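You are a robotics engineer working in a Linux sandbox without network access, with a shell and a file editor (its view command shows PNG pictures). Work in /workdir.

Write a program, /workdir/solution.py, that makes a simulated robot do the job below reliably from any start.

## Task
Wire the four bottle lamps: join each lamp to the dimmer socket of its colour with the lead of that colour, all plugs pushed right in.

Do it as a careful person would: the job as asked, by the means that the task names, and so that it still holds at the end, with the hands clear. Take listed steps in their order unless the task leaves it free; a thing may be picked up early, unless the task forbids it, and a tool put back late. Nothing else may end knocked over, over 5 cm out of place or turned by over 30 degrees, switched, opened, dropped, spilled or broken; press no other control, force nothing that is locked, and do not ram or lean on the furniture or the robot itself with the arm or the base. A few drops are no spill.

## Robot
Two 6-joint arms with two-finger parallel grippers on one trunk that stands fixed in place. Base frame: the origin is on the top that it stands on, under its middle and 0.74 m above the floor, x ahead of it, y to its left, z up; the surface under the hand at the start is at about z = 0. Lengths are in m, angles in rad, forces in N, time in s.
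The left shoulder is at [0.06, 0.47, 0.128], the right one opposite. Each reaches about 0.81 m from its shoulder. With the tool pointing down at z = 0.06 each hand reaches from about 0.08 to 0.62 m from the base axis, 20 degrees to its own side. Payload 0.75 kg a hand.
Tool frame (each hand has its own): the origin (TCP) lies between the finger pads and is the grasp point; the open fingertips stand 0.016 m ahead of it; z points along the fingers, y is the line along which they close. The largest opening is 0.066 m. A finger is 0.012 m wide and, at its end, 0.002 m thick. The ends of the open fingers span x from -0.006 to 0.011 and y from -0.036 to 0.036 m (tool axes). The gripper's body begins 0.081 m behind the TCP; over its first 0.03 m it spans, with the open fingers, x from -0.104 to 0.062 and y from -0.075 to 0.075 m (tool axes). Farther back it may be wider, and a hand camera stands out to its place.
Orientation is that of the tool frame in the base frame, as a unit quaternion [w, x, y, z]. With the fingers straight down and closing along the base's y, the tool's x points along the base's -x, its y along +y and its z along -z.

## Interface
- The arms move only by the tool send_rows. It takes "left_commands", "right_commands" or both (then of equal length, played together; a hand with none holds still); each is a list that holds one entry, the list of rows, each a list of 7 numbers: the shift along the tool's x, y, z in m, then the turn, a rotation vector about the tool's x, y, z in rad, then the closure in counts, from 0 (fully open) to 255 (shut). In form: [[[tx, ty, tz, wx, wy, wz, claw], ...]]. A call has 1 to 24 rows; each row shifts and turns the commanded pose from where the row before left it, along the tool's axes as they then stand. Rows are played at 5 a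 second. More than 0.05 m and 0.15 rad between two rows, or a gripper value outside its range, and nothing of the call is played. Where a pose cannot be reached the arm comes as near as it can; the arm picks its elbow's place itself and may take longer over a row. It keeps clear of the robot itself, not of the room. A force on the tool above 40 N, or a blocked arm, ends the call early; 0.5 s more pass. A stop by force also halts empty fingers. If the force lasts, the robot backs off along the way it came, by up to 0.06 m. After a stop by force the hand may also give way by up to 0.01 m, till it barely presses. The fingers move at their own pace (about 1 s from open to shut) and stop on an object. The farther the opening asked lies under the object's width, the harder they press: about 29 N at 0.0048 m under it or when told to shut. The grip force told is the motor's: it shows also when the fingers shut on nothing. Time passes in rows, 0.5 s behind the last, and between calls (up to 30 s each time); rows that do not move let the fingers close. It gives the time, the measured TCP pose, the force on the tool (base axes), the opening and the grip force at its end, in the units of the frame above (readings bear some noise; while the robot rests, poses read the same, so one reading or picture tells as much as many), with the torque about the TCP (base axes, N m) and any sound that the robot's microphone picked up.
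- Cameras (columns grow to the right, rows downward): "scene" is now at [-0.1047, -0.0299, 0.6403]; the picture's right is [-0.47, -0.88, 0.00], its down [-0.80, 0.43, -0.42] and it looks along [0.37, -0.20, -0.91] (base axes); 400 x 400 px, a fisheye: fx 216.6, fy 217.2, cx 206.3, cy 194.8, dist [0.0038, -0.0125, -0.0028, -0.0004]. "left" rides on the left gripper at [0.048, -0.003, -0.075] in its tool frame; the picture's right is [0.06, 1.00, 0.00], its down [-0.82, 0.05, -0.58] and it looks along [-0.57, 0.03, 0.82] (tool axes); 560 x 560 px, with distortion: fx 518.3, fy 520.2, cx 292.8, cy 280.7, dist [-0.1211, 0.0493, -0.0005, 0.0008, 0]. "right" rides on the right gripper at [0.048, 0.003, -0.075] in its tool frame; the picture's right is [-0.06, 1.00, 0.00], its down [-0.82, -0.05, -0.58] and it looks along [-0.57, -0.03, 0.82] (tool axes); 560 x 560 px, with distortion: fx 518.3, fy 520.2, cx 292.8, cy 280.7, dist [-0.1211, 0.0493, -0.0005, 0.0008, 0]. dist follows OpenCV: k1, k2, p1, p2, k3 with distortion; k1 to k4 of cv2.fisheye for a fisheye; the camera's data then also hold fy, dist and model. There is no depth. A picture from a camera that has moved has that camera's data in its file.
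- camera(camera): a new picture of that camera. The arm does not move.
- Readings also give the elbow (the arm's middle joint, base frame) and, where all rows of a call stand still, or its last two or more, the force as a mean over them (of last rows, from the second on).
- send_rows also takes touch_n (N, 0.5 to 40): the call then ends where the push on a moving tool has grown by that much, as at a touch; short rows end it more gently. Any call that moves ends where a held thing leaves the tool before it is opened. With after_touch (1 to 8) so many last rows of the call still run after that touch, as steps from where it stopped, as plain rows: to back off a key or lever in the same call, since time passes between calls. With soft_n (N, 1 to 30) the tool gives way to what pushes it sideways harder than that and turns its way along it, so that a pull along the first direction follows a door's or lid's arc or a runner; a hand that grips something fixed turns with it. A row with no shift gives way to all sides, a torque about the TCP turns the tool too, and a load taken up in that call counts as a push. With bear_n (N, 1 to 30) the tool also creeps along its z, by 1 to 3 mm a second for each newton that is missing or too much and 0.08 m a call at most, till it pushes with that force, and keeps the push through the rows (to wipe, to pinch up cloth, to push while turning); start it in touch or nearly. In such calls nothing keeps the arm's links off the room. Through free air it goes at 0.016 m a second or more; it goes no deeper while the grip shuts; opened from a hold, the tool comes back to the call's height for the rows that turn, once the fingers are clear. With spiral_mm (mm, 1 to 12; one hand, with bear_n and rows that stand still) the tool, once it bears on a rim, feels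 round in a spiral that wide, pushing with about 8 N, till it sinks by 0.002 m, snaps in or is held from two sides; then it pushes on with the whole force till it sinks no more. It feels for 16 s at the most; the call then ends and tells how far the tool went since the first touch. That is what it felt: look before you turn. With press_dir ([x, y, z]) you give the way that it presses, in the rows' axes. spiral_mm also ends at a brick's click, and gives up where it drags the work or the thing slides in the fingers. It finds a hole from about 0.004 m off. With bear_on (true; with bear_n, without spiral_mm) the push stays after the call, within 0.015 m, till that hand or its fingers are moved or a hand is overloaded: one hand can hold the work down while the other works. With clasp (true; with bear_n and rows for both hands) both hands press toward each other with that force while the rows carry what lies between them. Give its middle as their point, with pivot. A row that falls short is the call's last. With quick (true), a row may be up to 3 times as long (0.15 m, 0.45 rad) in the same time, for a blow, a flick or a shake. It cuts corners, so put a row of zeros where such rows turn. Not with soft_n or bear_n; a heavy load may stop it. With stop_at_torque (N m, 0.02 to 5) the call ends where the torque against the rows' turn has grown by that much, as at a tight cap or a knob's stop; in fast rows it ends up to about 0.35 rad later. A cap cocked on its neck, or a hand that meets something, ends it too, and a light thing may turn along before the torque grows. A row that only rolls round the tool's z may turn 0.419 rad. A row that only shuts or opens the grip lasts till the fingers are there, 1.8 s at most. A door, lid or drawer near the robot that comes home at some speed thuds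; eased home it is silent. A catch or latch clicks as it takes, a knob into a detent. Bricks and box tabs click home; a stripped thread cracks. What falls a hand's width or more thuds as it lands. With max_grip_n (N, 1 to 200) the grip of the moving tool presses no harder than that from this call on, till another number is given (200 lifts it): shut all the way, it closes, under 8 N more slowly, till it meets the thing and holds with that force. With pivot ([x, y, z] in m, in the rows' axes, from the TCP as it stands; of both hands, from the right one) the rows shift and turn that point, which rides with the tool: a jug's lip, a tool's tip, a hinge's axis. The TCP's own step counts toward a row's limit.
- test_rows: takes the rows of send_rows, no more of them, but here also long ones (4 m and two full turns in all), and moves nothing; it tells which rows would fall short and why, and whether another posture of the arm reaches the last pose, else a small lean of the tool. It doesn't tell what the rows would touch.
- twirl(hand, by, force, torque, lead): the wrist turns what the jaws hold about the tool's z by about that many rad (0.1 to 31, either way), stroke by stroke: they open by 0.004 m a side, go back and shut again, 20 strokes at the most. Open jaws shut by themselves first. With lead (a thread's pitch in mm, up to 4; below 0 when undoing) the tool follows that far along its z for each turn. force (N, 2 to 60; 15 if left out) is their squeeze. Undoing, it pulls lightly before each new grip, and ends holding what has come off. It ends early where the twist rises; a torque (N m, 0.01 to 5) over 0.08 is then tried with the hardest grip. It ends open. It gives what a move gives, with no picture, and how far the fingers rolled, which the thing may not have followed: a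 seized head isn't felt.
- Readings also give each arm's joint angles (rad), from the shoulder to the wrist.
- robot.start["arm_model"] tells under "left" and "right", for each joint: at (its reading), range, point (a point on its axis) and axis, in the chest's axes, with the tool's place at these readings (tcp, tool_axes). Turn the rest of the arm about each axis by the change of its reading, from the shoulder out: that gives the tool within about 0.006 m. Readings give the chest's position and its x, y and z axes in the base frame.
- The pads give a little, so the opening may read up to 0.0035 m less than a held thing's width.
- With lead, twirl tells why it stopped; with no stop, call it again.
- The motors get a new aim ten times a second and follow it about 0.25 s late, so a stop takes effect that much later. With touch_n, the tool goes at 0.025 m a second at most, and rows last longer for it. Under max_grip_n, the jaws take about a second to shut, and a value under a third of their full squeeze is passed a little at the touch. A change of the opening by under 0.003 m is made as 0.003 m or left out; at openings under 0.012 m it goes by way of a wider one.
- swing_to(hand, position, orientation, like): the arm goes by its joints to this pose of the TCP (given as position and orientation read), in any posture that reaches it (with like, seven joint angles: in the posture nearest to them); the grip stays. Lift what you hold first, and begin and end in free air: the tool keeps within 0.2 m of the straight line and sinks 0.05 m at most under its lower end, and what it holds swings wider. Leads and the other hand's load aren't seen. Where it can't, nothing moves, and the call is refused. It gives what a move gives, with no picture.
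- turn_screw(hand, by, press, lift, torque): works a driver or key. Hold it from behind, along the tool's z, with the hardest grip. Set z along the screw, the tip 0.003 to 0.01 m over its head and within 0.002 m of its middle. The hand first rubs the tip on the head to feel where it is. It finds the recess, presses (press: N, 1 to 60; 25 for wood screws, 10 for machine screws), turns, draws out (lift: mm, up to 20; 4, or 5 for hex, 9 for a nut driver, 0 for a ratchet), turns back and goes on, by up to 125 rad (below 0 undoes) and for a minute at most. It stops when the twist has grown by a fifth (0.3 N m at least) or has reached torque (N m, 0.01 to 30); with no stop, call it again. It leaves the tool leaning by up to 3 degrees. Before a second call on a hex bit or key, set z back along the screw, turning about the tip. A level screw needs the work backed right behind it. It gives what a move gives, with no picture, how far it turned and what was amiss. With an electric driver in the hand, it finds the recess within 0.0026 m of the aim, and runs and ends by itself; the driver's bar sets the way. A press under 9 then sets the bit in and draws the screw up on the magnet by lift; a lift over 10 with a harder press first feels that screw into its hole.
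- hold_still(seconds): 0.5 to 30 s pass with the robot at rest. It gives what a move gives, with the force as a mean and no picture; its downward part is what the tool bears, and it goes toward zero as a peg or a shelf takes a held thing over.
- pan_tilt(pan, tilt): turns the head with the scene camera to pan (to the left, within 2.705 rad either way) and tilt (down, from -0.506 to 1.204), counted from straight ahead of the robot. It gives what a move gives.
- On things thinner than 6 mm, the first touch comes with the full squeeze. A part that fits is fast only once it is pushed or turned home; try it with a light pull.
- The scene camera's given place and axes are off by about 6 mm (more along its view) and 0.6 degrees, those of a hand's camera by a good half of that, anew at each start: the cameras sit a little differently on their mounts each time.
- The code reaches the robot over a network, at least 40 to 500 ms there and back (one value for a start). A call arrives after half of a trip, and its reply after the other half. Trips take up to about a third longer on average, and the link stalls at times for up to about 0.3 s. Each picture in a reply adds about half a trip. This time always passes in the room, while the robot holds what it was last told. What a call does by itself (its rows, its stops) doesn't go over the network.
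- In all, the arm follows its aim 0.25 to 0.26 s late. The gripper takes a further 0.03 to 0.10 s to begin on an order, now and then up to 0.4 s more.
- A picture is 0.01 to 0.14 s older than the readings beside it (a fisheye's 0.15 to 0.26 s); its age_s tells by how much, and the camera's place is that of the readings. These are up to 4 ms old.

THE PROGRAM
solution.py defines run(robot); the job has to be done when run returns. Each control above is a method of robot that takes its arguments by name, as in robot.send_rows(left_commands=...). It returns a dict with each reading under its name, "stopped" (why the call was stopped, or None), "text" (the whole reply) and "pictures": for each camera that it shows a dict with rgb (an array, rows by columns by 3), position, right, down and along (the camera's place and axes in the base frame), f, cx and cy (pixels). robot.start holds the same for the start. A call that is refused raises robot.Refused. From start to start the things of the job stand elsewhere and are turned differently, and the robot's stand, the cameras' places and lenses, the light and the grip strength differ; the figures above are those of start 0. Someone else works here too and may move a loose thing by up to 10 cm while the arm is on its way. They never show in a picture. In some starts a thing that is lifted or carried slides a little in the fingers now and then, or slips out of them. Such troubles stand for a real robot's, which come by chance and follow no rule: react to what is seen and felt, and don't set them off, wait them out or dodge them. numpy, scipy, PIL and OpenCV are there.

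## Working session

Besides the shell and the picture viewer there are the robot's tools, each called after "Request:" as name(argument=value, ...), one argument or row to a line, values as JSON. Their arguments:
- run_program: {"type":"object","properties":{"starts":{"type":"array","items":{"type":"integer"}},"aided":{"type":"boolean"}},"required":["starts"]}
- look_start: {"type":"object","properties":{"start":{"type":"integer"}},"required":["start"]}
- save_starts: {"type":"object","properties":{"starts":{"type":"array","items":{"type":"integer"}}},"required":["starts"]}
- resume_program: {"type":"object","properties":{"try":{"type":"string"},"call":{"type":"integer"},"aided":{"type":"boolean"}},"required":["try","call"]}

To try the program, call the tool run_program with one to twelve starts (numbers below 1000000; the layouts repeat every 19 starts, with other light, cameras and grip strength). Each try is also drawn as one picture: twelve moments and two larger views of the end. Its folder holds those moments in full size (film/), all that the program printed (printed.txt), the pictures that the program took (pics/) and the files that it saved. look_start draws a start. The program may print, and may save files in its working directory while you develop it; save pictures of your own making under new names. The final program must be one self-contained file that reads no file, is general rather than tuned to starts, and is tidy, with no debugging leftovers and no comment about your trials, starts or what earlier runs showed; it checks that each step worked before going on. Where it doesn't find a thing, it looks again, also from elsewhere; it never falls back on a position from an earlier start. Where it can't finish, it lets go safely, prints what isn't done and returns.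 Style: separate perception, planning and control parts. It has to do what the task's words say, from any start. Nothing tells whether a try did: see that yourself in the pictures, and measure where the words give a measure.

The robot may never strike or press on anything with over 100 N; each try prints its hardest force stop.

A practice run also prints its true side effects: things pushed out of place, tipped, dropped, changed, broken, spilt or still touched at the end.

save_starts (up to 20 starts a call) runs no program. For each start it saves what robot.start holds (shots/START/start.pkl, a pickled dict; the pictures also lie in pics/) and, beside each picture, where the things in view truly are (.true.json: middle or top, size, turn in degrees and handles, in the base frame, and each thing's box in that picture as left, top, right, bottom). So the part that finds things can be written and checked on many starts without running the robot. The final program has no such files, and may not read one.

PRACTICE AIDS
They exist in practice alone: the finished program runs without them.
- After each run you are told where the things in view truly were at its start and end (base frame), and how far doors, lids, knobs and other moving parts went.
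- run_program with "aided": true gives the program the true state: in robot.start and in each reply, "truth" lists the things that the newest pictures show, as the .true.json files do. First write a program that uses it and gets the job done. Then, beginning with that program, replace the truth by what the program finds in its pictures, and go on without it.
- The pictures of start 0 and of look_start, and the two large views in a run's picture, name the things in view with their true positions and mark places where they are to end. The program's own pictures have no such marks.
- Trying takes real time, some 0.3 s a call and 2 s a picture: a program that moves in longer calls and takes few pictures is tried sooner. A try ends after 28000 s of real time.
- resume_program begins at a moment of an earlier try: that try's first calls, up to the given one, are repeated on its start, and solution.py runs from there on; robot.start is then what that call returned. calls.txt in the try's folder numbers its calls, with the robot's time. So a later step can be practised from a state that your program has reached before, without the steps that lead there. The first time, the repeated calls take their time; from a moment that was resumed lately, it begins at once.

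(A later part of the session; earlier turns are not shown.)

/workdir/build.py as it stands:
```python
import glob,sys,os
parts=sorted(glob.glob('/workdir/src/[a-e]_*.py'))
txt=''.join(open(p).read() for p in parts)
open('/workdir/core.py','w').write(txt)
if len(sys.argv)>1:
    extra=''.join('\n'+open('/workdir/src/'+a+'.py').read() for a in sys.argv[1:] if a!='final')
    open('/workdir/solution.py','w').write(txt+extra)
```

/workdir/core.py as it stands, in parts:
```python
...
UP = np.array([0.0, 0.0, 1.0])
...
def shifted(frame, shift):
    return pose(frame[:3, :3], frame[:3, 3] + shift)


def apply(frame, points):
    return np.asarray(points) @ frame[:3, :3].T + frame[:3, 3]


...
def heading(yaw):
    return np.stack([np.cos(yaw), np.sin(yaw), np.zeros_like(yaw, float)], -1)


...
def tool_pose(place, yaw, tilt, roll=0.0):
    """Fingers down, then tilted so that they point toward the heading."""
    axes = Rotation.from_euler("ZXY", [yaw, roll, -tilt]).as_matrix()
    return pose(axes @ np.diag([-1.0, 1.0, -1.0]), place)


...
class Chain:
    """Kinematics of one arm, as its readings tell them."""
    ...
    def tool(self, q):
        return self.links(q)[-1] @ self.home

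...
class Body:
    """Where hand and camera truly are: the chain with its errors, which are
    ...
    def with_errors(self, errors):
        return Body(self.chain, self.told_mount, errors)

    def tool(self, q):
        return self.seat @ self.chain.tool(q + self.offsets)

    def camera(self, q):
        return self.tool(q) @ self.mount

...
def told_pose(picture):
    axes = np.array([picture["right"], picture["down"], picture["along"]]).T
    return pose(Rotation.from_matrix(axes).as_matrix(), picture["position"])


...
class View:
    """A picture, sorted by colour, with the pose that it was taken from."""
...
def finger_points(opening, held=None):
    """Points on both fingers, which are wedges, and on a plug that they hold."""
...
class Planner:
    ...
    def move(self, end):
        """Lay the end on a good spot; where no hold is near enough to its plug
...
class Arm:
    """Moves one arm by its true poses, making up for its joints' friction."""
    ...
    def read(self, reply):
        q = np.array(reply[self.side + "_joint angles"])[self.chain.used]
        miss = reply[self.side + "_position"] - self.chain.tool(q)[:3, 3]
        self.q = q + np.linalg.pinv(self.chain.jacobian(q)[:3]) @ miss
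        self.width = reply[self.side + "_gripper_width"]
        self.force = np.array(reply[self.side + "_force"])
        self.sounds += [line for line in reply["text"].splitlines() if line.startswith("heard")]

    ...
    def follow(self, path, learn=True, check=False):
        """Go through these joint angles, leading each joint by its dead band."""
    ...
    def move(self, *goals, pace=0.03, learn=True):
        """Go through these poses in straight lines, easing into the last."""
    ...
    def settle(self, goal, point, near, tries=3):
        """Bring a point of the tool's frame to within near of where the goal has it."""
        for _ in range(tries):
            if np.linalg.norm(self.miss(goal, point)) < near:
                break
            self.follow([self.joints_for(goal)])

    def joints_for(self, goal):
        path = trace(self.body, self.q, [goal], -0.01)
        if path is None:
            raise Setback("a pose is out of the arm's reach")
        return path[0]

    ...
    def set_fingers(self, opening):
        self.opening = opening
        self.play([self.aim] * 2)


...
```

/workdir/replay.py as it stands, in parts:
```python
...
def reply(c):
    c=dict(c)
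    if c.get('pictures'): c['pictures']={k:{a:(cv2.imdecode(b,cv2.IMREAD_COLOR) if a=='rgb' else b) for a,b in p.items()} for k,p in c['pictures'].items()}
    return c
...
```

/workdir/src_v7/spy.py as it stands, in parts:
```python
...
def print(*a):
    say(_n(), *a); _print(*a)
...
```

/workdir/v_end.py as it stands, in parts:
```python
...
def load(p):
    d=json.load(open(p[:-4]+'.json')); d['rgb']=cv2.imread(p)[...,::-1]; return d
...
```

```bash
cd /workdir && cat src/a_geometry.py; cat src/dev.py; cat edit.py
```

```text
"""Wire four bottle lamps to the dimmer, each with the lead of its colour.

One arm does the job.  It calibrates itself on the sockets with its hand
camera, takes each plug from the table by its body, measures how the plug
sits in the fingers and pushes it straight into its socket.

All poses are 4 x 4 matrices in the base frame.
"""
from collections import Counter
from contextlib import suppress
from dataclasses import dataclass
from functools import cached_property, lru_cache
from itertools import islice, product

import cv2
import numpy as np
from scipy import ndimage
from scipy.spatial import ConvexHull
from scipy.spatial.transform import Rotation

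COLOURS = ("pink", "yellow", "green", "blue")
UP = np.array([0.0, 0.0, 1.0])

# The things of the job (m).
SOCKET_HEIGHT = 0.032
LABEL_HEIGHT = 0.097
PLUG_RADIUS = 0.006
PLUG_HALF = 0.013           # half the length of a plug's body
PIN_LENGTH = 0.010
CORD_RADIUS = 0.002
CORD_LENGTH = 0.36
LINK = 0.01                 # spacing of the points that stand for a cord
ARCH = ([0.03, 0.17], [0.033, 0.003])   # a plugged cord's height by its distance from the row

# The arm and its hand (m, tool axes).
FOOT = (0.105, 0.14)        # radius and height of the arm's foot
FULL_OPENING = 0.066
PLUG_GRIP = (0.008, 0.0135)     # openings at which it holds a plug's body
CORD_GRIP = (0.001, 0.007)
TIP_CORNER = np.array([0.0067, FULL_OPENING / 2, 0.016])


# --------------------------------------------------------------------------
# Geometry
# --------------------------------------------------------------------------

def unit(v):
    return v / np.linalg.norm(v, axis=-1, keepdims=True)


def pose(axes=np.eye(3), place=(0.0, 0.0, 0.0)):
    out = np.eye(4)
    out[:3, :3], out[:3, 3] = axes, place
    return out


def motion(step):
    """The pose made by a step: a shift and a rotation vector."""
    return pose(Rotation.from_rotvec(step[3:]).as_matrix(), step[:3])


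def shifted(frame, shift):
    return pose(frame[:3, :3], frame[:3, 3] + shift)


def apply(frame, points):
    return np.asarray(points) @ frame[:3, :3].T + frame[:3, 3]


def within(frame, points):
    """Points of the base frame in the axes of the given frame."""
    return (np.asarray(points) - frame[:3, 3]) @ frame[:3, :3]


def difference(goal, frame):
    """Shift and rotation vector (base axes) that take frame to goal."""
    turn = Rotation.from_matrix(goal[:3, :3] @ frame[:3, :3].T).as_rotvec()
    return np.r_[goal[:3, 3] - frame[:3, 3], turn]


def between(start, goal, part):
    step = difference(goal, start) * part
    return pose(Rotation.from_rotvec(step[3:]).as_matrix() @ start[:3, :3],
                start[:3, 3] + step[:3])


def heading(yaw):
    return np.stack([np.cos(yaw), np.sin(yaw), np.zeros_like(yaw, float)], -1)


def level(place, yaw, pitch=0.0):
    """A frame whose x points along a heading, dipping by pitch."""
    return pose(Rotation.from_euler("ZY", [yaw, pitch]).as_matrix(), place)


def yaw_of(direction):
    return float(np.arctan2(direction[1], direction[0]))


def wrap(angle):
    return (angle + np.pi) % (2 * np.pi) - np.pi


def tool_pose(place, yaw, tilt, roll=0.0):
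    """Fingers down, then tilted so that they point toward the heading."""
    axes = Rotation.from_euler("ZXY", [yaw, roll, -tilt]).as_matrix()
    return pose(axes @ np.diag([-1.0, 1.0, -1.0]), place)


def fit(residuals, guess, rounds=8):
    """Gauss-Newton.  residuals(x) gives measured terms, which may hold
    outliers, and prior terms, both in standard deviations."""
    x = np.array(guess, float)
    for _ in range(rounds):
        measured, prior = residuals(x)
        now = np.r_[measured, prior]
        slope = np.stack([np.concatenate(residuals(x + d)) - now
                          for d in np.eye(len(x)) * 1e-6], 1) / 1e-6
        scale = max(1.5, 2.5 * np.median(np.abs(measured)))
        weight = np.r_[1 / np.hypot(1, measured / scale), np.ones(len(prior))]
        step = np.linalg.lstsq(slope * weight[:, None], -now * weight, rcond=None)[0]
        x += step
        if np.abs(step).max() < 2e-5:
            break
    return x


class Chain:
    """Kinematics of one arm, as its readings tell them."""

    def __init__(self, start, side):
        self.outward = 1 if side == "left" else -1
        self.side_room = np.inf     # how far out from the arm's foot a wall may stand
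        model = start["arm_model"][side]
        chest = np.array(start["chest position"])
        ranges = np.array(model["range"])
        self.used = np.flatnonzero(ranges[:, 1] > ranges[:, 0])
        self.low, self.high = ranges[self.used].T
        self.at = np.array(model["at"])[self.used]
        self.points = np.array(model["point"])[self.used] + chest
        self.axes = unit(np.array(model["axis"])[self.used])
        tool_axes = Rotation.from_matrix(np.array(model["tool_axes"]).T)
        self.home = pose(tool_axes.as_matrix(), np.array(model["tcp"]) + chest)
        self.twists = np.zeros((6, 4, 4))
        for twist, point, axis in zip(self.twists, self.points, self.axes):
            twist[:3, :3] = np.cross(np.eye(3), axis)
            twist[:3, 3] = np.cross(point, axis)
        self.squares = self.twists @ self.twists
        self.straight = self.tool(np.zeros(6))
        links = self.links(np.zeros(6))
        hinges = [apply(link, point) for link, point in zip(links, self.points)]
        self.senses = np.sign([np.sum(link[:3, :3] @ axis) for link, axis in zip(links, self.axes)])
        self.shoulder, self.wrist = hinges[1], within(self.straight, hinges[4])
        self.upper_arm, self.forearm = hinges[2] - hinges[1], hinges[4] - hinges[2]

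    def links(self, q):
        angle = (q - self.at)[..., None, None]
        turns = np.eye(4) + np.sin(angle) * self.twists + (1 - np.cos(angle)) * self.squares
        out = [turns[..., 0, :, :]]
        for joint in range(1, 6):
            out.append(out[-1] @ turns[..., joint, :, :])
        return out

    def tool(self, q):
        return self.links(q)[-1] @ self.home

    def jacobian(self, q):
        links = np.array(self.links(q))
        axes = np.einsum("jab,jb->ja", links[:, :3, :3], self.axes)
        points = np.einsum("jab,jb->ja", links[:, :3, :3], self.points) + links[:, :3, 3]
        tcp = (links[-1] @ self.home)[:3, 3]
        return np.vstack([np.cross(axes, tcp - points).T, axes.T])

    def posture(self, goals):
        """Joint angles for an array of poses, with the elbow up and the wrist
        bent down; NaN where a pose is too far."""
        reach = goals[:, :3, :3] @ self.wrist + goals[:, :3, 3] - self.shoulder
        far = np.linalg.norm(reach, axis=1)
        a, b = np.linalg.norm(self.upper_arm), np.linalg.norm(self.forearm)
        cosine = (far ** 2 - a * a - b * b) / (2 * a * b)
        bend = np.arccos(np.clip(cosine, -1, 1))
        lean = np.arccos(reach[:, 2] / far) - np.arctan2(b * np.sin(bend), a + b * cosine)
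        crook = np.arctan2(self.upper_arm[0], self.upper_arm[2])
        waist = np.arctan2(reach[:, 1], reach[:, 0])
        forearm = Rotation.from_euler("ZY", np.c_[waist, lean + bend]).as_matrix()
        hand = forearm.transpose(0, 2, 1) @ goals[:, :3, :3] @ self.straight[:3, :3].T
        q = np.c_[waist, lean - crook, bend + crook, np.arctan2(hand[:, 1, 2], hand[:, 0, 2]),
                  np.arccos(np.clip(hand[:, 2, 2], -1, 1)), np.arctan2(hand[:, 2, 1], -hand[:, 2, 0])]
        return np.where(np.abs(cosine[:, None]) < 1, q * self.senses, np.nan)

    def refined(self, q, goal):
        """The joint angles close to q that give the pose."""
        return q + np.linalg.lstsq(self.jacobian(q), difference(goal, self.tool(q)), rcond=0.005)[0]


class Body:
    """Where hand and camera truly are: the chain with its errors, which are
    joint offsets, the seat of the camera and the seat of the arm."""

    SPREAD = np.r_[0.02, 0.02, 0.02, 0.06, 0.06, 0.06,
                   0.003, 0.003, 0.005, 0.007, 0.007, 0.007,
                   0.003, 0.003, 0.003, 0.008, 0.008, 0.008]

    def __init__(self, chain, mount, errors=np.zeros(18)):
        self.chain, self.told_mount, self.errors = chain, mount, errors
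        self.offsets = errors[:6]
        self.mount = mount @ motion(errors[6:12])
        foot = chain.points[0]
        self.seat = pose(place=foot) @ motion(errors[12:]) @ pose(place=-foot)

    def with_errors(self, errors):
        return Body(self.chain, self.told_mount, errors)

    def tool(self, q):
        return self.seat @ self.chain.tool(q + self.offsets)

    def camera(self, q):
        return self.tool(q) @ self.mount

    def posture(self, goals):
        return self.chain.posture(np.linalg.inv(self.seat) @ np.array(goals)) - self.offsets

    def jacobian(self, q):
        return self.chain.jacobian(q + self.offsets)

import pickle as _pickle, time as _time
np.set_printoptions(precision=2, suppress=True, linewidth=200)
LOG = []
def note(tag, **kw):
    LOG.append(dict(tag=tag, **kw))
class Spy:
    def __init__(s, robot):
        s._r = robot; s.start = robot.start; s.Refused = robot.Refused; s.calls = []
    def __getattr__(s, name):
        f = getattr(s._r, name)
        def g(**kw):
            r = f(**kw)
            c = dict(r)
            if c.get('pictures'):
                c['pictures'] = {k: {a: (cv2.imencode('.png', b)[1] if a == 'rgb' else b) for a, b in p.items()} for k, p in c['pictures'].items()}
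            s.calls.append((name, kw, c)); note('call', n=len(s.calls), name=name)
            return r
        return g
def spied(fn):
    def run(robot):
        spy = Spy(robot)
        try:
            fn(spy)
        finally:
            _pickle.dump(dict(start=robot.start, calls=spy.calls, log=LOG), open('log.pkl', 'wb'))
    return run
A='/workdir/src/a_geometry.py';B='/workdir/src/b_perception.py'; C='/workdir/src/c_planning.py'; D='/workdir/src/d_control.py'; T='/workdir/src/e_task.py'; S='/workdir/src/spy.py'
def sub(p, old, new):
    s=open(p).read(); assert s.count(old)==1,(p,old,s.count(old)); open(p,'w').write(s.replace(old,new))
def span(p, first, upto, new):
    s=open(p).read(); assert s.count(first)==1,(p,first,s.count(first)); i=s.index(first); j=s.index(upto,i) if upto else len(s)
    open(p,'w').write(s[:i]+new+s[j:])
```

```bash
cd /workdir && cat > solution.py <<'E'
def run(robot):
    s = robot.start
    for k in ("right_position", "right_orientation", "right_joint angles", "right_elbow", "right_gripper_width", "right_force"):
        print(k, s[k])
    robot.pan_tilt(pan=-1.1, tilt=1.0)
    robot.hold_still(seconds=0.6)
    robot.camera(camera="scene")
    robot.camera(camera="right")
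E
ls runs/033_start41006/pics | sed -n '112,124p'; ls runs/039_start41006/film
```

```text
300_right.png
303_right.json
303_right.png
306_right.json
306_right.png
310_right.json
310_right.png
315_right.json
315_right.png
332_right.json
332_right.png
335_right.json
335_right.png
00_347s.png
01_347s.png
02_366s.png
03_366s.png
04_366s.png
05_366s.png
06_387s.png
07_387s.png
08_387s.png
09_387s.png
10_408s.png
11_408s.png
```

Request:
resume_program(
  try="033_start41006",
  call=290,
)

```text
start 41006: the program ran to its end; ended at 412 s after 4 calls; force stops 1, the hardest at 40 N; side effects: none; picture: runs/040_start41006/film.png
truly, at the start (base frame, m): pink lead middle [0.209, -0.062, 0.003]; yellow lead middle [0.227, -0.205, 0.003]; yellow plug middle [0.339, -0.185, 0.006], turned -105.0 degrees; yellow plug middle [0.315, -0.278, 0.006], turned -105.0 degrees; blue lead middle [0.268, -0.4, 0.003]; blue plug middle [0.345, -0.323, 0.006], turned -73.0 degrees; blue plug middle [0.386, -0.41, 0.006], turned -71.0 degrees; green lead middle [0.259, -0.422, 0.004]; green plug middle [0.363, -0.364, 0.006], turned -83.0 degrees; green plug middle [0.36, -0.459, 0.006], turned -81.0 degrees; sorter base middle [0.315, 0.39, 0.051], turned -90.0 degrees; coin sorter leaflet middle [0.584, 0.39, 0.133], turned -90.0 degrees; green coin tube middle [0.208, 0.498, 0.035], turned 90.0 degrees; purple coin tube middle [0.208, 0.444, 0.035], turned 90.0 degrees; pink coin tube middle [0.208, 0.39, 0.035], turned 90.0 degrees; tube holder middle [0.208, 0.39, 0.007], turned -90.0 degrees
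truly, at the end (base frame, m): pink lead middle [0.255, -0.19, 0.01]; pink plug middle [0.228, -0.063, 0.006], turned -23.0 degrees; yellow lead middle [0.305, -0.114, 0.016]; blue lead middle [0.236, -0.429, 0.003]; green lead middle [0.285, -0.414, 0.012]; sorter base middle [0.315, 0.39, 0.051], turned -90.0 degrees; coin sorter leaflet middle [0.584, 0.39, 0.133], turned -90.0 degrees; green coin tube middle [0.208, 0.498, 0.035], turned 90.0 degrees; purple coin tube middle [0.208, 0.444, 0.035], turned 90.0 degrees; pink coin tube middle [0.208, 0.39, 0.035], turned 90.0 degrees; tube holder middle [0.208, 0.39, 0.007], turned -90.0 degrees; blue coin tube middle [0.208, 0.336, 0.035], turned 90.0 degrees; yellow coin tube middle [0.208, 0.282, 0.035], turned 90.0 degrees; bottle-top hopper middle [0.235, 0.175, 0.028], turned 90.0 degrees
right_position [0.2082, -0.4658, 0.0942]
right_orientation [-0.208, 0.787, -0.516, -0.267]
right_joint angles [-0.55, -0.241, 0.0, 2.477, 0.419, 1.48, -2.695]
right_elbow [0.0481, -0.463, 0.434]
right_gripper_width 0.0564
right_force [-1.0, 2.5, 1.7]
```

Request:
resume_program(
  try="033_start41006",
  call=288,
)

```text
start 41006: the program ran to its end; ended at 410 s after 4 calls; force stops 0; side effects: none; picture: runs/041_start41006/film.png
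truly, at the start (base frame, m): pink lead middle [0.209, -0.062, 0.003]; yellow lead middle [0.227, -0.205, 0.003]; yellow plug middle [0.339, -0.185, 0.006], turned -105.0 degrees; yellow plug middle [0.315, -0.278, 0.006], turned -105.0 degrees; blue lead middle [0.268, -0.4, 0.003]; blue plug middle [0.345, -0.323, 0.006], turned -73.0 degrees; blue plug middle [0.386, -0.41, 0.006], turned -71.0 degrees; green lead middle [0.259, -0.422, 0.004]; green plug middle [0.363, -0.364, 0.006], turned -83.0 degrees; green plug middle [0.36, -0.459, 0.006], turned -81.0 degrees; sorter base middle [0.315, 0.39, 0.051], turned -90.0 degrees; coin sorter leaflet middle [0.584, 0.39, 0.133], turned -90.0 degrees; green coin tube middle [0.208, 0.498, 0.035], turned 90.0 degrees; purple coin tube middle [0.208, 0.444, 0.035], turned 90.0 degrees; pink coin tube middle [0.208, 0.39, 0.035], turned 90.0 degrees; tube holder middle [0.208, 0.39, 0.007], turned -90.0 degrees
truly, at the end (base frame, m): pink lead middle [0.255, -0.19, 0.01]; pink plug middle [0.228, -0.063, 0.006], turned -23.0 degrees; yellow lead middle [0.305, -0.114, 0.016]; blue lead middle [0.236, -0.429, 0.003]; green lead middle [0.285, -0.414, 0.012]; sorter base middle [0.315, 0.39, 0.051], turned -90.0 degrees; coin sorter leaflet middle [0.584, 0.39, 0.133], turned -90.0 degrees; green coin tube middle [0.208, 0.498, 0.035], turned 90.0 degrees; purple coin tube middle [0.208, 0.444, 0.035], turned 90.0 degrees; pink coin tube middle [0.208, 0.39, 0.035], turned 90.0 degrees; tube holder middle [0.208, 0.39, 0.007], turned -90.0 degrees; blue coin tube middle [0.208, 0.336, 0.035], turned 90.0 degrees; yellow coin tube middle [0.208, 0.282, 0.035], turned 90.0 degrees; bottle-top hopper middle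 [0.235, 0.175, 0.028], turned 90.0 degrees
right_position [0.1905, -0.4664, 0.0792]
right_orientation [-0.193, 0.822, -0.443, -0.302]
right_joint angles [-0.524, -0.171, 0.0, 2.498, 0.351, 1.477, -2.831]
right_elbow [0.0661, -0.474, 0.434]
right_gripper_width 0.0125
right_force [-0.4, 0.4, -6.7]
```

```bash
cd /workdir && ls runs/040_start41006/pics runs/041_start41006/pics && python3 - <<'E'
import cv2,glob,numpy as np
t=[]
for r in ('041','040'):
    s=cv2.imread(sorted(glob.glob('runs/%s_start41006/pics/*scene.png'%r))[-1]); h=cv2.imread(sorted(glob.glob('runs/%s_start41006/pics/*right.png'%r))[-1])
    s=np.clip((s/255.)**0.55*255,0,255).astype(np.uint8); h=np.clip((h/255.)**0.6*255,0,255).astype(np.uint8)
    t.append(np.hstack([cv2.resize(s[40:280,100:340],(720,720),interpolation=cv2.INTER_CUBIC),cv2.resize(h,(720,720))]))
cv2.imwrite('/tmp/hit.png',np.vstack(t))
E
```

```text
runs/040_start41006/pics:
335_scene.json
335_scene.png
336_right.json
336_right.png

runs/041_start41006/pics:
333_scene.json
333_scene.png
334_right.json
334_right.png
```

View /tmp/hit.png

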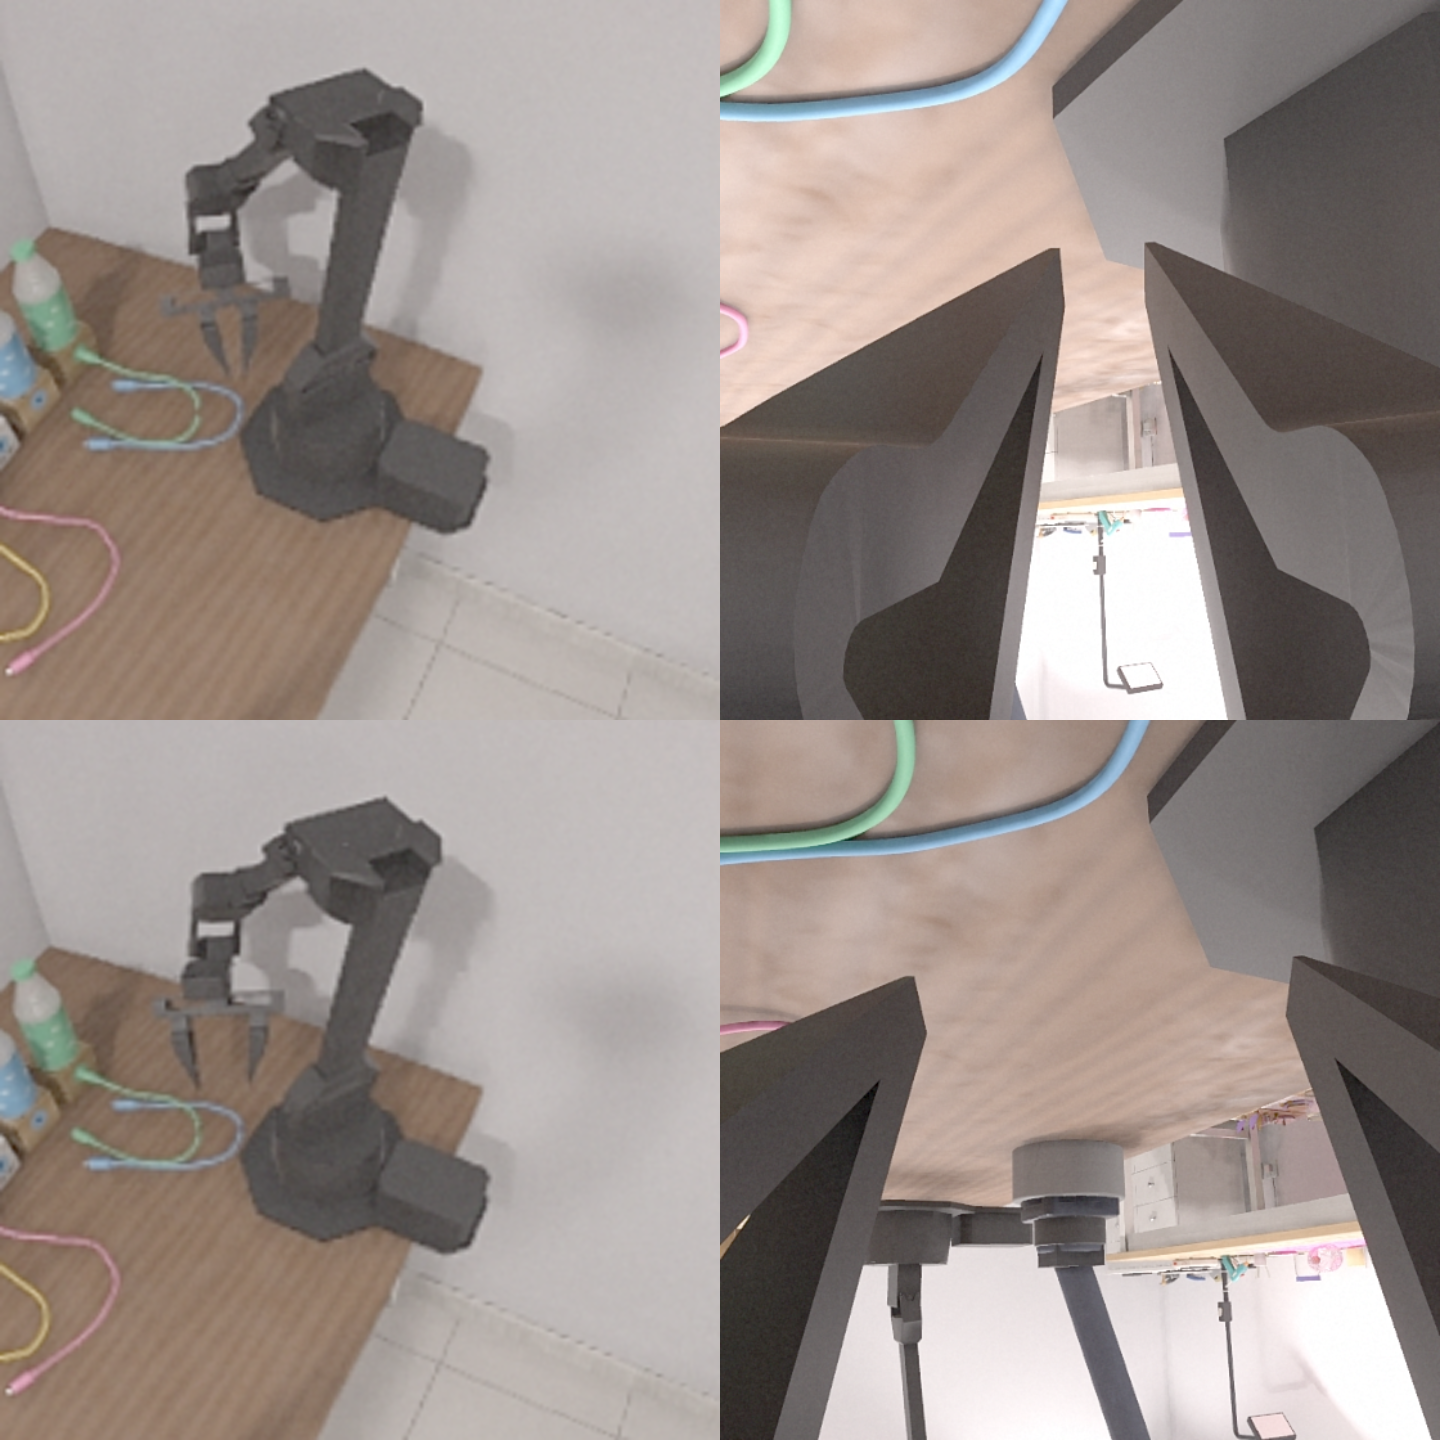

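```bash
cd /workdir && cat > solution.py <<'E'
import numpy as np
from scipy.spatial.transform import Rotation as R
def P(p,q):
    T=np.eye(4); T[:3,:3]=R.from_quat([q[1],q[2],q[3],q[0]]).as_matrix(); T[:3,3]=p; return T
def show(tag,r):
    print(tag, r["right_position"], r["right_joint angles"], r["right_force"], r["right_torque"], r["right_gripper_width"], r["stopped"], [l for l in r["text"].splitlines() if "body" in l or "leant" in l or "reach" in l])
def run(robot):
    s = robot.start
    A=P(s["right_position"],s["right_orientation"]); B=P([0.2082, -0.4658, 0.0942],[-0.208, 0.787, -0.516, -0.267])
    D=np.linalg.inv(A)@B; row=np.r_[D[:3,3],R.from_matrix(D[:3,:3]).as_rotvec()]
    for claw in (160,120,80,40,0):
        show('open',robot.send_rows(right_commands=[[[0,0,0,0,0,0,claw]]*2]))
    for k in range(14):
        show(k,robot.send_rows(right_commands=[[list(row/4)+[0]]]))
E
```

```text
(no output)
```

Request:
resume_program(
  try="033_start41006",
  call=288,
)

```text
start 41006: the program ran to its end; ended at 433 s after 19 calls; force stops 0; side effects: none; picture: runs/042_start41006/film.png
truly, at the start (base frame, m): pink lead middle [0.209, -0.062, 0.003]; yellow lead middle [0.227, -0.205, 0.003]; yellow plug middle [0.339, -0.185, 0.006], turned -105.0 degrees; yellow plug middle [0.315, -0.278, 0.006], turned -105.0 degrees; blue lead middle [0.268, -0.4, 0.003]; blue plug middle [0.345, -0.323, 0.006], turned -73.0 degrees; blue plug middle [0.386, -0.41, 0.006], turned -71.0 degrees; green lead middle [0.259, -0.422, 0.004]; green plug middle [0.363, -0.364, 0.006], turned -83.0 degrees; green plug middle [0.36, -0.459, 0.006], turned -81.0 degrees; sorter base middle [0.315, 0.39, 0.051], turned -90.0 degrees; coin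 sorter leaflet middle [0.584, 0.39, 0.133], turned -90.0 degrees; green coin tube middle [0.208, 0.498, 0.035], turned 90.0 degrees; purple coin tube middle [0.208, 0.444, 0.035], turned 90.0 degrees; pink coin tube middle [0.208, 0.39, 0.035], turned 90.0 degrees; tube holder middle [0.208, 0.39, 0.007], turned -90.0 degrees
truly, at the end (base frame, m): pink lead middle [0.255, -0.19, 0.01]; pink plug middle [0.228, -0.063, 0.006], turned -23.0 degrees; yellow lead middle [0.305, -0.114, 0.016]; yellow plug middle [0.407, -0.075, 0.032], turned -90.0 degrees; blue lead middle [0.236, -0.429, 0.003]; blue plug middle [0.315, -0.339, 0.006], turned -63.0 degrees; blue plug middle [0.343, -0.431, 0.006], turned -63.0 degrees; green lead middle [0.285, -0.414, 0.012]; green plug middle [0.364, -0.362, 0.006], turned -91.0 degrees; sorter base middle [0.315, 0.39, 0.051], turned -90.0 degrees; coin sorter leaflet middle [0.584, 0.39, 0.133], turned -90.0 degrees; green coin tube middle [0.208, 0.498, 0.035], turned 90.0 degrees; purple coin tube middle [0.208, 0.444, 0.035], turned 90.0 degrees; pink coin tube middle [0.208, 0.39, 0.035], turned 90.0 degrees; tube holder middle [0.208, 0.39, 0.007], turned -90.0 degrees; blue coin tube middle [0.208, 0.336, 0.035], turned 90.0 degrees
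n [0.194, -0.4647, 0.0807] [-0.52, -0.173, 0.0, 2.494, 0.365, 1.477, -2.829] [5.1, 2.9, -6.9] [-0.16, -0.1, -0.1] 0.0238 None []
open [0.1968, -0.4629, 0.0816] [-0.52, -0.175, 0.0, 2.492, 0.382, 1.475, -2.831] [9.1, 6.8, -6.6] [-0.25, -0.14, -0.05] 0.033 None []
open [0.1997, -0.4614, 0.0828] [-0.517, -0.175, 0.0, 2.489, 0.394, 1.473, -2.827] [11.6, 7.8, -5.9] [0.11, 0.0, -0.13] 0.0422 None []
open [0.203, -0.4597, 0.0837] [-0.515, -0.176, 0.0, 2.487, 0.41, 1.471, -2.829] [17.4, 11.4, -4.3] [-0.17, -0.14, -0.13] 0.0518 None []
open [0.2068, -0.4584, 0.0852] [-0.513, -0.178, 0.0, 2.482, 0.426, 1.47, -2.824] [22.7, 14.5, 0.4] [-0.1, -0.1, -0.29] 0.0617 None []
0 [0.2076, -0.459, 0.0868] [-0.515, -0.188, 0.0, 2.48, 0.428, 1.47, -2.812] [17.8, 12.1, -12.3] [0.19, -0.38, -0.19] 0.0624 None []
1 [0.2087, -0.4609, 0.0894] [-0.522, -0.208, 0.0, 2.478, 0.428, 1.47, -2.777] [13.3, 7.5, -10.5] [0.01, -0.48, -0.27] 0.0637 None []
2 [0.2097, -0.4631, 0.0923] [-0.538, -0.227, 0.0, 2.478, 0.428, 1.473, -2.745] [10.0, 4.5, -10.7] [-0.15, -0.46, -0.18] 0.0644 None []
3 [0.2112, -0.4652, 0.0948] [-0.55, -0.237, 0.0, 2.473, 0.431, 1.477, -2.71] [4.0, 2.5, -8.4] [-0.15, -0.35, -0.14] 0.0653 None []
4 [0.2123, -0.4668, 0.0984] [-0.559, -0.255, 0.0, 2.47, 0.431, 1.484, -2.667] [0.5, 1.1, -7.0] [-0.22, -0.15, -0.06] 0.0657 None []
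5 [0.2159, -0.4669, 0.1023] [-0.56, -0.271, 0.0, 2.463, 0.443, 1.485, -2.63] [0.1, 0.0, -4.6] [0.03, 0.1, 0.12] 0.0657 None []
6 [0.2196, -0.4676, 0.1066] [-0.572, -0.29, 0.0, 2.459, 0.461, 1.485, -2.595] [-0.4, 0.7, -4.5] [0.11, 0.1, 0.13] 0.0657 None []
7 [0.2228, -0.468, 0.1104] [-0.574, -0.312, 0.0, 2.456, 0.471, 1.48, -2.559] [1.4, -0.1, -4.2] [0.12, 0.15, 0.12] 0.0657 None []
8 [0.2269, -0.4691, 0.1146] [-0.583, -0.326, 0.0, 2.449, 0.483, 1.48, -2.525] [-0.3, -0.3, -3.9] [0.11, 0.17, 0.09] 0.0657 None []
9 [0.2325, -0.4711, 0.119] [-0.588, -0.342, 0.0, 2.44, 0.497, 1.471, -2.484] [0.1, 0.1, -4.7] [0.14, 0.17, 0.14] 0.0657 None []
10 [0.2366, -0.4727, 0.1222] [-0.592, -0.353, 0.0, 2.433, 0.506, 1.466, -2.445] [0.2, -0.7, -4.6] [0.12, 0.18, 0.14] 0.0657 None []
11 [0.2389, -0.4734, 0.1263] [-0.595, -0.375, 0.0, 2.429, 0.515, 1.459, -2.41] [-0.4, -0.9, -3.7] [0.1, 0.16, 0.16] 0.0657 None []
12 [0.2429, -0.4747, 0.1311] [-0.602, -0.391, 0.0, 2.423, 0.525, 1.457, -2.374] [1.1, 0.0, -4.5] [0.11, 0.15, 0.15] 0.0657 None []
13 [0.2465, -0.4766, 0.1351] [-0.604, -0.408, 0.0, 2.417, 0.534, 1.447, -2.327] [0.0, -1.7, -4.2] [0.14, 0.21, 0.16] 0.0657 None []
```

```bash
cd /workdir && cat src/x3.py; grep -n "FOOT" src/*.py; python3 - <<'E'
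import pickle,json,cv2,numpy as np
from core import *
np.set_printoptions(precision=4,suppress=True,linewidth=160)
L=pickle.load(open('runs/034_start41006/log.pkl','rb'))
err=[l for l in L['log'] if l['tag']=='cal'][-1]['errors']; print(repr(err))
st=L['start']; ch=Chain(st,'right'); pic=st['pictures']['right']
b=Body(ch,np.linalg.inv(ch.home)@told_pose(pic),err)
print('foot',ch.points[0], st['arm_model']['right']['point'])
for q,w in (([-0.524,-0.171,2.498,0.351,1.477,-2.831],0.0125),([-0.513,-0.178,2.482,0.426,1.47,-2.824],0.0617),([-0.559,-0.255,2.47,0.431,1.484,-2.667],0.0657)):
    q=np.array(q); T=b.tool(q); print('told',ch.tool(q)[:3,3],'true',T[:3,3])
    p=apply(T,finger_points(w)); r=np.linalg.norm((p-ch.points[0])[:,:2],axis=1); k=np.argsort(r)[:4]; print(np.c_[p[k],r[k]], finger_points(w)[k])
    k=np.argsort(p[:,2])[:8]; print(np.c_[p[k],r[k]])
d=json.load(open('runs/041_start41006/pics/334_right.json')); d['rgb']=cv2.imread('runs/041_start41006/pics/334_right.png')[...,::-1]
q=np.array([-0.524,-0.171,2.498,0.351,1.477,-2.831]); v=View(d,b.camera(q),q)
print([m for m in dir(v) if not m.startswith('_')])
E
```

```text
@spied
def run(robot):
    arm, cal, room, goto, plugs = prepare(robot)
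    colour = 'yellow'
    plug = min(plugs[colour], key=lambda p: p.place[1])
    held = grasp(arm, cal, room, goto, plug)
    sock = cal.places[colour, 'lamp']; ax = heading(room.yaw); F = level(sock, room.yaw)
    KP = np.array([200, 200, 250, 100, 130, 1e3])
    def at(gap, dy=0, dz=0, pitch=0): return F @ level((-gap, dy, dz), 0, pitch) @ pose(place=(-PLUG_HALF - PIN_LENGTH, 0, 0)) @ np.linalg.inv(h)
    def where(): return within(F, apply(arm.tool, pin)) * 1000
    h = held
    for dy, dz in ((0, 0), (1.5, 0), (0, 1.5), (-1.5, 0), (0, -1.5), (2.5, 0), (0, 2.5), (-2.5, 0), (0, -2.5), (3.5, 0), (0, 3.5)):
        arm.move(at(0.045, 0, 0.003, np.radians(18)), pace=0.015)
        h = inhand(arm, colour, h); pin = apply(h, (PLUG_HALF + PIN_LENGTH, 0, 0))
        o = (dy / 1000, dz / 1000)
        arm.move(at(0.02, *o), pace=0.01); E = [where()]
        for gap in (0.015, 0.010, 0.006, 0.002):
            arm.follow([arm.body.solve(at(gap, *o), arm.q)]); E.append(where())
        print('TRY', dy, dz, *[e.round(1) for e in E]); f0 = np.array(arm.reply['right_force'])
        snap = False; out = []
        for force in (0, 4, 8, 12, 16, 20, 24):
            s = where()[0] / 1000
            q = arm.body.solve(at(-min(s + 0.003, 0.013), *o), arm.q)
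            load = arm.body.jacobian(q)[:3].T @ (force * ax) / KP
            way = np.sign(np.linalg.solve(arm.body.jacobian(q), np.r_[ax, 0, 0, 0]))
            arm.play([q + arm.lead + way * arm.PLAY + load])
            snap = 'heard' in arm.reply['text']
            print('   ', force, where().round(1), (np.array(arm.reply['right_force']) - f0).round(0), arm.reply['text'].split('heard')[1][:12] if snap else '')
            if snap or np.linalg.norm(arm.reply['right_force']) > 32: break
        out = []
        s = where()[0] / 1000
        for k in range(12):
            s -= 0.003
            arm.follow([arm.body.solve(at(-s, *o), arm.q)], learn=False)
            out.append((round(where()[0], 1), arm.reply['right_force'][0], arm.reply['text'].split('heard')[1][:12] if 'heard' in arm.reply['text'] else ''))
            if where()[0] < -3: break
        print('   pull', *['%s/%s%s' % o for o in out])
src/a_geometry.py:36:FOOT = (0.105, 0.14)        # radius and height of the arm's foot
src/b_perception.py:159:    for far in np.arange(FOOT[0], 0.3, 0.004):
src/c_planning.py:81:        clutter = table.clutter & (np.linalg.norm((table.places - self.foot)[..., :2], axis=2) > FOOT[0] + 0.02)
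src/c_planning.py:101:        foot = np.maximum(np.linalg.norm((points - self.foot)[:, :2], axis=1) - FOOT[0], z - FOOT[1])
array([-0.    ,  0.0021,  0.0037, -0.0815,  0.0159, -0.0181, -0.0005, -0.0007,  0.0001,  0.0025, -0.0017, -0.0014,  0.    ,  0.    , -0.0001, -0.0024, -0.0016,
       -0.    ])
foot [ 0.0601 -0.4701  0.0801] [[0.06, -0.47, -0.048], [0.06, -0.47, 0.0], [0.06, -0.47, 0.0], [0.062, -0.4686, 0.3059], [0.2125, -0.359, 0.3789], [0.2878, -0.3042, 0.4154], [0.2869, -0.3045, 0.3106]]
told [ 0.1907 -0.4665  0.0794] true [ 0.1767 -0.4761  0.0773]
[[ 0.1615 -0.4814  0.0828  0.102 ]
 [ 0.1619 -0.477   0.0764  0.102 ]
 [ 0.1621 -0.4738  0.0718  0.1021]
 [ 0.161  -0.4865  0.0901  0.1022]] [[-0.0073  0.0154 -0.001 ]
 [-0.0055  0.0124  0.006 ]
 [-0.0043  0.0103  0.011 ]
 [-0.0093  0.0188 -0.009 ]]
[[ 0.1669 -0.4767  0.0606  0.107 ]
 [ 0.1685 -0.4755  0.0606  0.1085]
 [ 0.1786 -0.4681  0.0606  0.1185]
 [ 0.1802 -0.4669  0.0606  0.1201]
 [ 0.1676 -0.4812  0.0637  0.1081]
 [ 0.1709 -0.4788  0.0637  0.1111]
 [ 0.181  -0.4714  0.0637  0.1209]
 [ 0.1843 -0.4689  0.0637  0.1242]]
told [ 0.2069 -0.4584  0.0853] true [ 0.1926 -0.4675  0.0821]
[[ 0.1554 -0.4911  0.0925  0.0976]
 [ 0.1565 -0.4858  0.0853  0.0976]
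 [ 0.1574 -0.4813  0.0791  0.0979]
 [ 0.1541 -0.4976  0.1014  0.0979]] [[-0.0093  0.0433 -0.009 ]
 [-0.0073  0.04   -0.001 ]
 [-0.0055  0.037   0.006 ]
 [-0.0118  0.0475 -0.019 ]]
[[ 0.1632 -0.4808  0.0636  0.1036]
 [ 0.1648 -0.4797  0.0637  0.1052]
 [ 0.1635 -0.4854  0.0666  0.1046]
 [ 0.1669 -0.4831  0.0668  0.1076]
 [ 0.1609 -0.4778  0.0669  0.1011]
 [ 0.1626 -0.4766  0.067   0.1027]
 [ 0.2161 -0.4454  0.0672  0.1579]
 [ 0.2177 -0.4443  0.0674  0.1597]]
told [ 0.212  -0.4669  0.0984] true [ 0.1975 -0.4754  0.0945]
[[ 0.1505 -0.5052  0.1289  0.0969]
 [ 0.1533 -0.498   0.1166  0.0972]
 [ 0.1475 -0.5129  0.1421  0.0973]
 [ 0.1554 -0.4925  0.1072  0.0979]] [[-0.015   0.055  -0.032 ]
 [-0.0118  0.0495 -0.019 ]
 [-0.0185  0.0609 -0.046 ]
 [-0.0093  0.0454 -0.009 ]]
[[ 0.164  -0.4858  0.0775  0.1051]
 [ 0.1658 -0.485   0.0775  0.1068]
 [ 0.2257 -0.458   0.0776  0.166 ]
 [ 0.2275 -0.4571  0.0776  0.1679]
 [ 0.1624 -0.4822  0.0805  0.103 ]
 [ 0.1642 -0.4814  0.0805  0.1047]
 [ 0.224  -0.4544  0.0807  0.1647]
 [ 0.2259 -0.4536  0.0807  0.1666]]
['camera', 'holds', 'image', 'joints', 'lens', 'masks', 'on_plane', 'pixels', 'sat', 'size', 'sockets', 'value']
```

```bash
cd /workdir && python3 - <<'E'
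import pickle,numpy as np
L=pickle.load(open('runs/034_start41006/log.pkl','rb'))
st=L['start']; err=[l for l in L['log'] if l['tag']=='cal'][-1]['errors']
def plain(x):
    if isinstance(x,dict): return {k:plain(v) for k,v in x.items() if k!='rgb'}
    if isinstance(x,np.ndarray): return x.tolist()
    if isinstance(x,(list,tuple)): return [plain(v) for v in x]
    return x
S=plain({k:st[k] for k in ('arm_model','chest position','pictures')})
open('src/x4.py','w').write('''
np.set_printoptions(precision=1, suppress=True, linewidth=200)
S=%r
ERR=np.array(%r)
class Rb:
    def __init__(s,r):
        s._r=r; s.start={**r.start,**S}; s.Refused=r.Refused
        s.start['pictures']['right']['rgb']=np.zeros((560,560,3),np.uint8)
    def __getattr__(s,n): return getattr(s._r,n)
def run(robot):
    arm=Arm(Rb(robot),'right'); arm.body=arm.body.with_errors(ERR); foot=arm.chain.points[0]*[1,1,0]
    tip=np.array([0.002,0,0.016]); arm.set_fingers(0.0)
    def at(az,r,z):
        T=tool_pose((0,0,0),az,np.radians(-25)); return shifted(T,foot+r*heading(az)+z*UP-apply(T,tip))
    arm.move(at(0.0,0.22,0.15))
    for deg,z in ((0,0.03),(0,0.065),(0,0.09),(22,0.03),(22,0.065),(45,0.03),(45,0.065),(67,0.05),(-22,0.05),(-40,0.05)):
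        az=np.radians(deg)
        try:
            arm.move(at(az,0.17,0.11)); arm.move(at(az,0.16,z),pace=0.012); arm.settle(at(az,0.158,z),tip,0.002)
            out=[]
            for r in np.arange(0.154,0.07,-0.003):
                arm.follow([arm.joints_for(at(az,r,z))],learn=False)
                p=apply(arm.tool,tip)-foot; f=arm.force@heading(az)
                out.append('%%.0f:%%.1f/%%.0f'%%(r*1000,np.linalg.norm(p[:2])*1000,f))
                if f>16: break
            print('az',deg,'z',z,'tip',p*1000,'F',arm.force,*out[-6:])
            arm.move(at(az,0.16,z),pace=0.012,learn=False); arm.move(at(az,0.17,0.11))
        except Setback as e:
            print(deg,z,e); arm.move(shifted(arm.tool,0.04*heading(az)+0.05*UP))
'''%(S,err.tolist()))
E
python3 build.py x4
```

```text
(no output)
```

Request:
resume_program(
  try="033_start41006",
  call=3,
)

```text
start 41006: the program ran to its end; ended at 277 s after 229 calls; force stops 0; side effects: none; picture: runs/043_start41006/film.png
truly, at the start (base frame, m): pink lead middle [0.209, -0.062, 0.003]; yellow lead middle [0.227, -0.205, 0.003]; yellow plug middle [0.339, -0.185, 0.006], turned -105.0 degrees; yellow plug middle [0.315, -0.278, 0.006], turned -105.0 degrees; blue lead middle [0.268, -0.4, 0.003]; blue plug middle [0.345, -0.323, 0.006], turned -73.0 degrees; blue plug middle [0.386, -0.41, 0.006], turned -71.0 degrees; green lead middle [0.259, -0.422, 0.004]; green plug middle [0.363, -0.364, 0.006], turned -83.0 degrees; green plug middle [0.36, -0.459, 0.006], turned -81.0 degrees; sorter base middle [0.315, 0.39, 0.051], turned -90.0 degrees; coin sorter leaflet middle [0.584, 0.39, 0.133], turned -90.0 degrees; green coin tube middle [0.208, 0.498, 0.035],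 turned 90.0 degrees; purple coin tube middle [0.208, 0.444, 0.035], turned 90.0 degrees; pink coin tube middle [0.208, 0.39, 0.035], turned 90.0 degrees; tube holder middle [0.208, 0.39, 0.007], turned -90.0 degrees
truly, at the end (base frame, m): pink lead middle [0.209, -0.062, 0.003]; yellow lead middle [0.227, -0.205, 0.003]; blue lead middle [0.268, -0.4, 0.003]; green lead middle [0.259, -0.422, 0.004]; sorter base middle [0.315, 0.39, 0.051], turned -90.0 degrees; coin sorter leaflet middle [0.584, 0.39, 0.133], turned -90.0 degrees; green coin tube middle [0.208, 0.498, 0.035], turned 90.0 degrees; purple coin tube middle [0.208, 0.444, 0.035], turned 90.0 degrees; pink coin tube middle [0.208, 0.39, 0.035], turned 90.0 degrees; tube holder middle [0.208, 0.39, 0.007], turned -90.0 degrees; blue coin tube middle [0.208, 0.336, 0.035], turned 90.0 degrees; yellow coin tube middle [0.208, 0.282, 0.035], turned 90.0 degrees; bottle-top hopper middle [0.235, 0.175, 0.028], turned 90.0 degrees
0 0.03 the arm fell short
0 0.065 the arm fell short
az 0 z 0.09 tip [75.8 -0.6 90.1] F [ 7.2 -1.  -0.8] 88:90.1/7 85:86.9/7 82:84.5/8 79:81.3/8 76:78.8/8 73:75.8/7
22 0.03 the arm fell short
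22 0.065 the arm fell short
45 0.03 the arm fell short
45 0.065 the arm fell short
67 0.05 the arm fell short
-22 0.05 the arm fell short
-40 0.05 the arm fell short
```

```bash
cd /workdir && python3 - <<'E'
s=open('src/x4.py').read()
s=s.replace("print(deg,z,e);","print(deg,z,e,'tip',(apply(arm.tool,tip)-foot)*1000,*out[-4:],LAST[0] if z==0.03 and deg==0 else '');")
s=s.replace("        az=np.radians(deg)\n","        az=np.radians(deg); out=[]\n")
s=s.replace("def run(robot):\n    arm=Arm","LAST=['']\n_read=Arm.read\ndef _r(self,reply):\n    LAST[0]=[l for l in reply['text'].splitlines() if 'reach' in l]; _read(self,reply)\nArm.read=_r\ndef run(robot):\n    arm=Arm")
s=s.replace("(0,0.09),","(0,0.075),(0,0.082),")
open('src/x4.py','w').write(s)
E
python3 build.py x4
```

```text
(no output)
```

Request:
resume_program(
  try="033_start41006",
  call=3,
)

```text
start 41006: the program ran to its end; ended at 289 s after 239 calls; force stops 0; side effects: none; picture: runs/044_start41006/film.png
truly, at the start (base frame, m): pink lead middle [0.209, -0.062, 0.003]; yellow lead middle [0.227, -0.205, 0.003]; yellow plug middle [0.339, -0.185, 0.006], turned -105.0 degrees; yellow plug middle [0.315, -0.278, 0.006], turned -105.0 degrees; blue lead middle [0.268, -0.4, 0.003]; blue plug middle [0.345, -0.323, 0.006], turned -73.0 degrees; blue plug middle [0.386, -0.41, 0.006], turned -71.0 degrees; green lead middle [0.259, -0.422, 0.004]; green plug middle [0.363, -0.364, 0.006], turned -83.0 degrees; green plug middle [0.36, -0.459, 0.006], turned -81.0 degrees; sorter base middle [0.315, 0.39, 0.051], turned -90.0 degrees; coin sorter leaflet middle [0.584, 0.39, 0.133], turned -90.0 degrees; green coin tube middle [0.208, 0.498, 0.035], turned 90.0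 degrees; purple coin tube middle [0.208, 0.444, 0.035], turned 90.0 degrees; pink coin tube middle [0.208, 0.39, 0.035], turned 90.0 degrees; tube holder middle [0.208, 0.39, 0.007], turned -90.0 degrees
truly, at the end (base frame, m): pink lead middle [0.209, -0.062, 0.003]; yellow lead middle [0.227, -0.205, 0.003]; blue lead middle [0.268, -0.4, 0.003]; green lead middle [0.259, -0.422, 0.004]; sorter base middle [0.315, 0.39, 0.051], turned -90.0 degrees; coin sorter leaflet middle [0.584, 0.39, 0.133], turned -90.0 degrees; green coin tube middle [0.208, 0.498, 0.035], turned 90.0 degrees; purple coin tube middle [0.208, 0.444, 0.035], turned 90.0 degrees; pink coin tube middle [0.208, 0.39, 0.035], turned 90.0 degrees; tube holder middle [0.208, 0.39, 0.007], turned -90.0 degrees; blue coin tube middle [0.208, 0.336, 0.035], turned 90.0 degrees; yellow coin tube middle [0.208, 0.282, 0.035], turned 90.0 degrees; bottle-top hopper middle [0.235, 0.175, 0.028], turned 90.0 degrees
0 0.03 the arm fell short tip [109.4   0.5  29.3] 112:112.6/8 109:110.3/8 106:110.0/7 103:109.8/8 ["right hand out of reach, approached as far as the arm can: row 1 (row 1: the arm would meet the robot's body; short by 0.003 m and 0.0 rad)"]
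0 0.065 the arm fell short tip [111.7  -0.2  63.4] 118:119.0/8 115:116.7/8 112:114.2/8 109:112.0/8 
0 0.075 the arm fell short tip [112.7  -0.1  74.5] 121:121.6/7 118:119.2/8 115:115.7/7 112:113.0/8 
0 0.082 the arm fell short tip [103.6   0.1  82.8] 103:104.9/8 100:104.4/7 97:104.1/7 94:103.8/5 
22 0.03 the arm fell short tip [107.8  43.5  28.9] 118:117.3/7 115:117.0/6 112:116.8/7 109:116.4/6 
22 0.065 the arm fell short tip [108.8  43.6  64.4] 118:118.1/7 115:117.9/8 112:117.7/6 109:117.3/7 
45 0.03 the arm fell short tip [80.4 80.5 29.8] 115:115.7/7 112:114.5/8 109:114.2/6 106:113.9/7 
45 0.065 the arm fell short tip [81.9 81.9 64.4] 121:123.1/7 118:119.3/8 115:116.1/8 112:116.1/8 
67 0.05 the arm fell short tip [38.  96.5 50.1] 109:109.7/8 106:106.7/6 103:104.4/9 100:104.1/10 
-22 0.05 the arm fell short tip [107.4 -43.9  49.7] 124:124.4/8 121:120.7/7 118:119.1/8 115:116.2/9 
-40 0.05 the arm fell short tip [ 91. -77.  50.] 124:125.2/7 121:122.1/7 118:119.7/8 115:119.4/7
```

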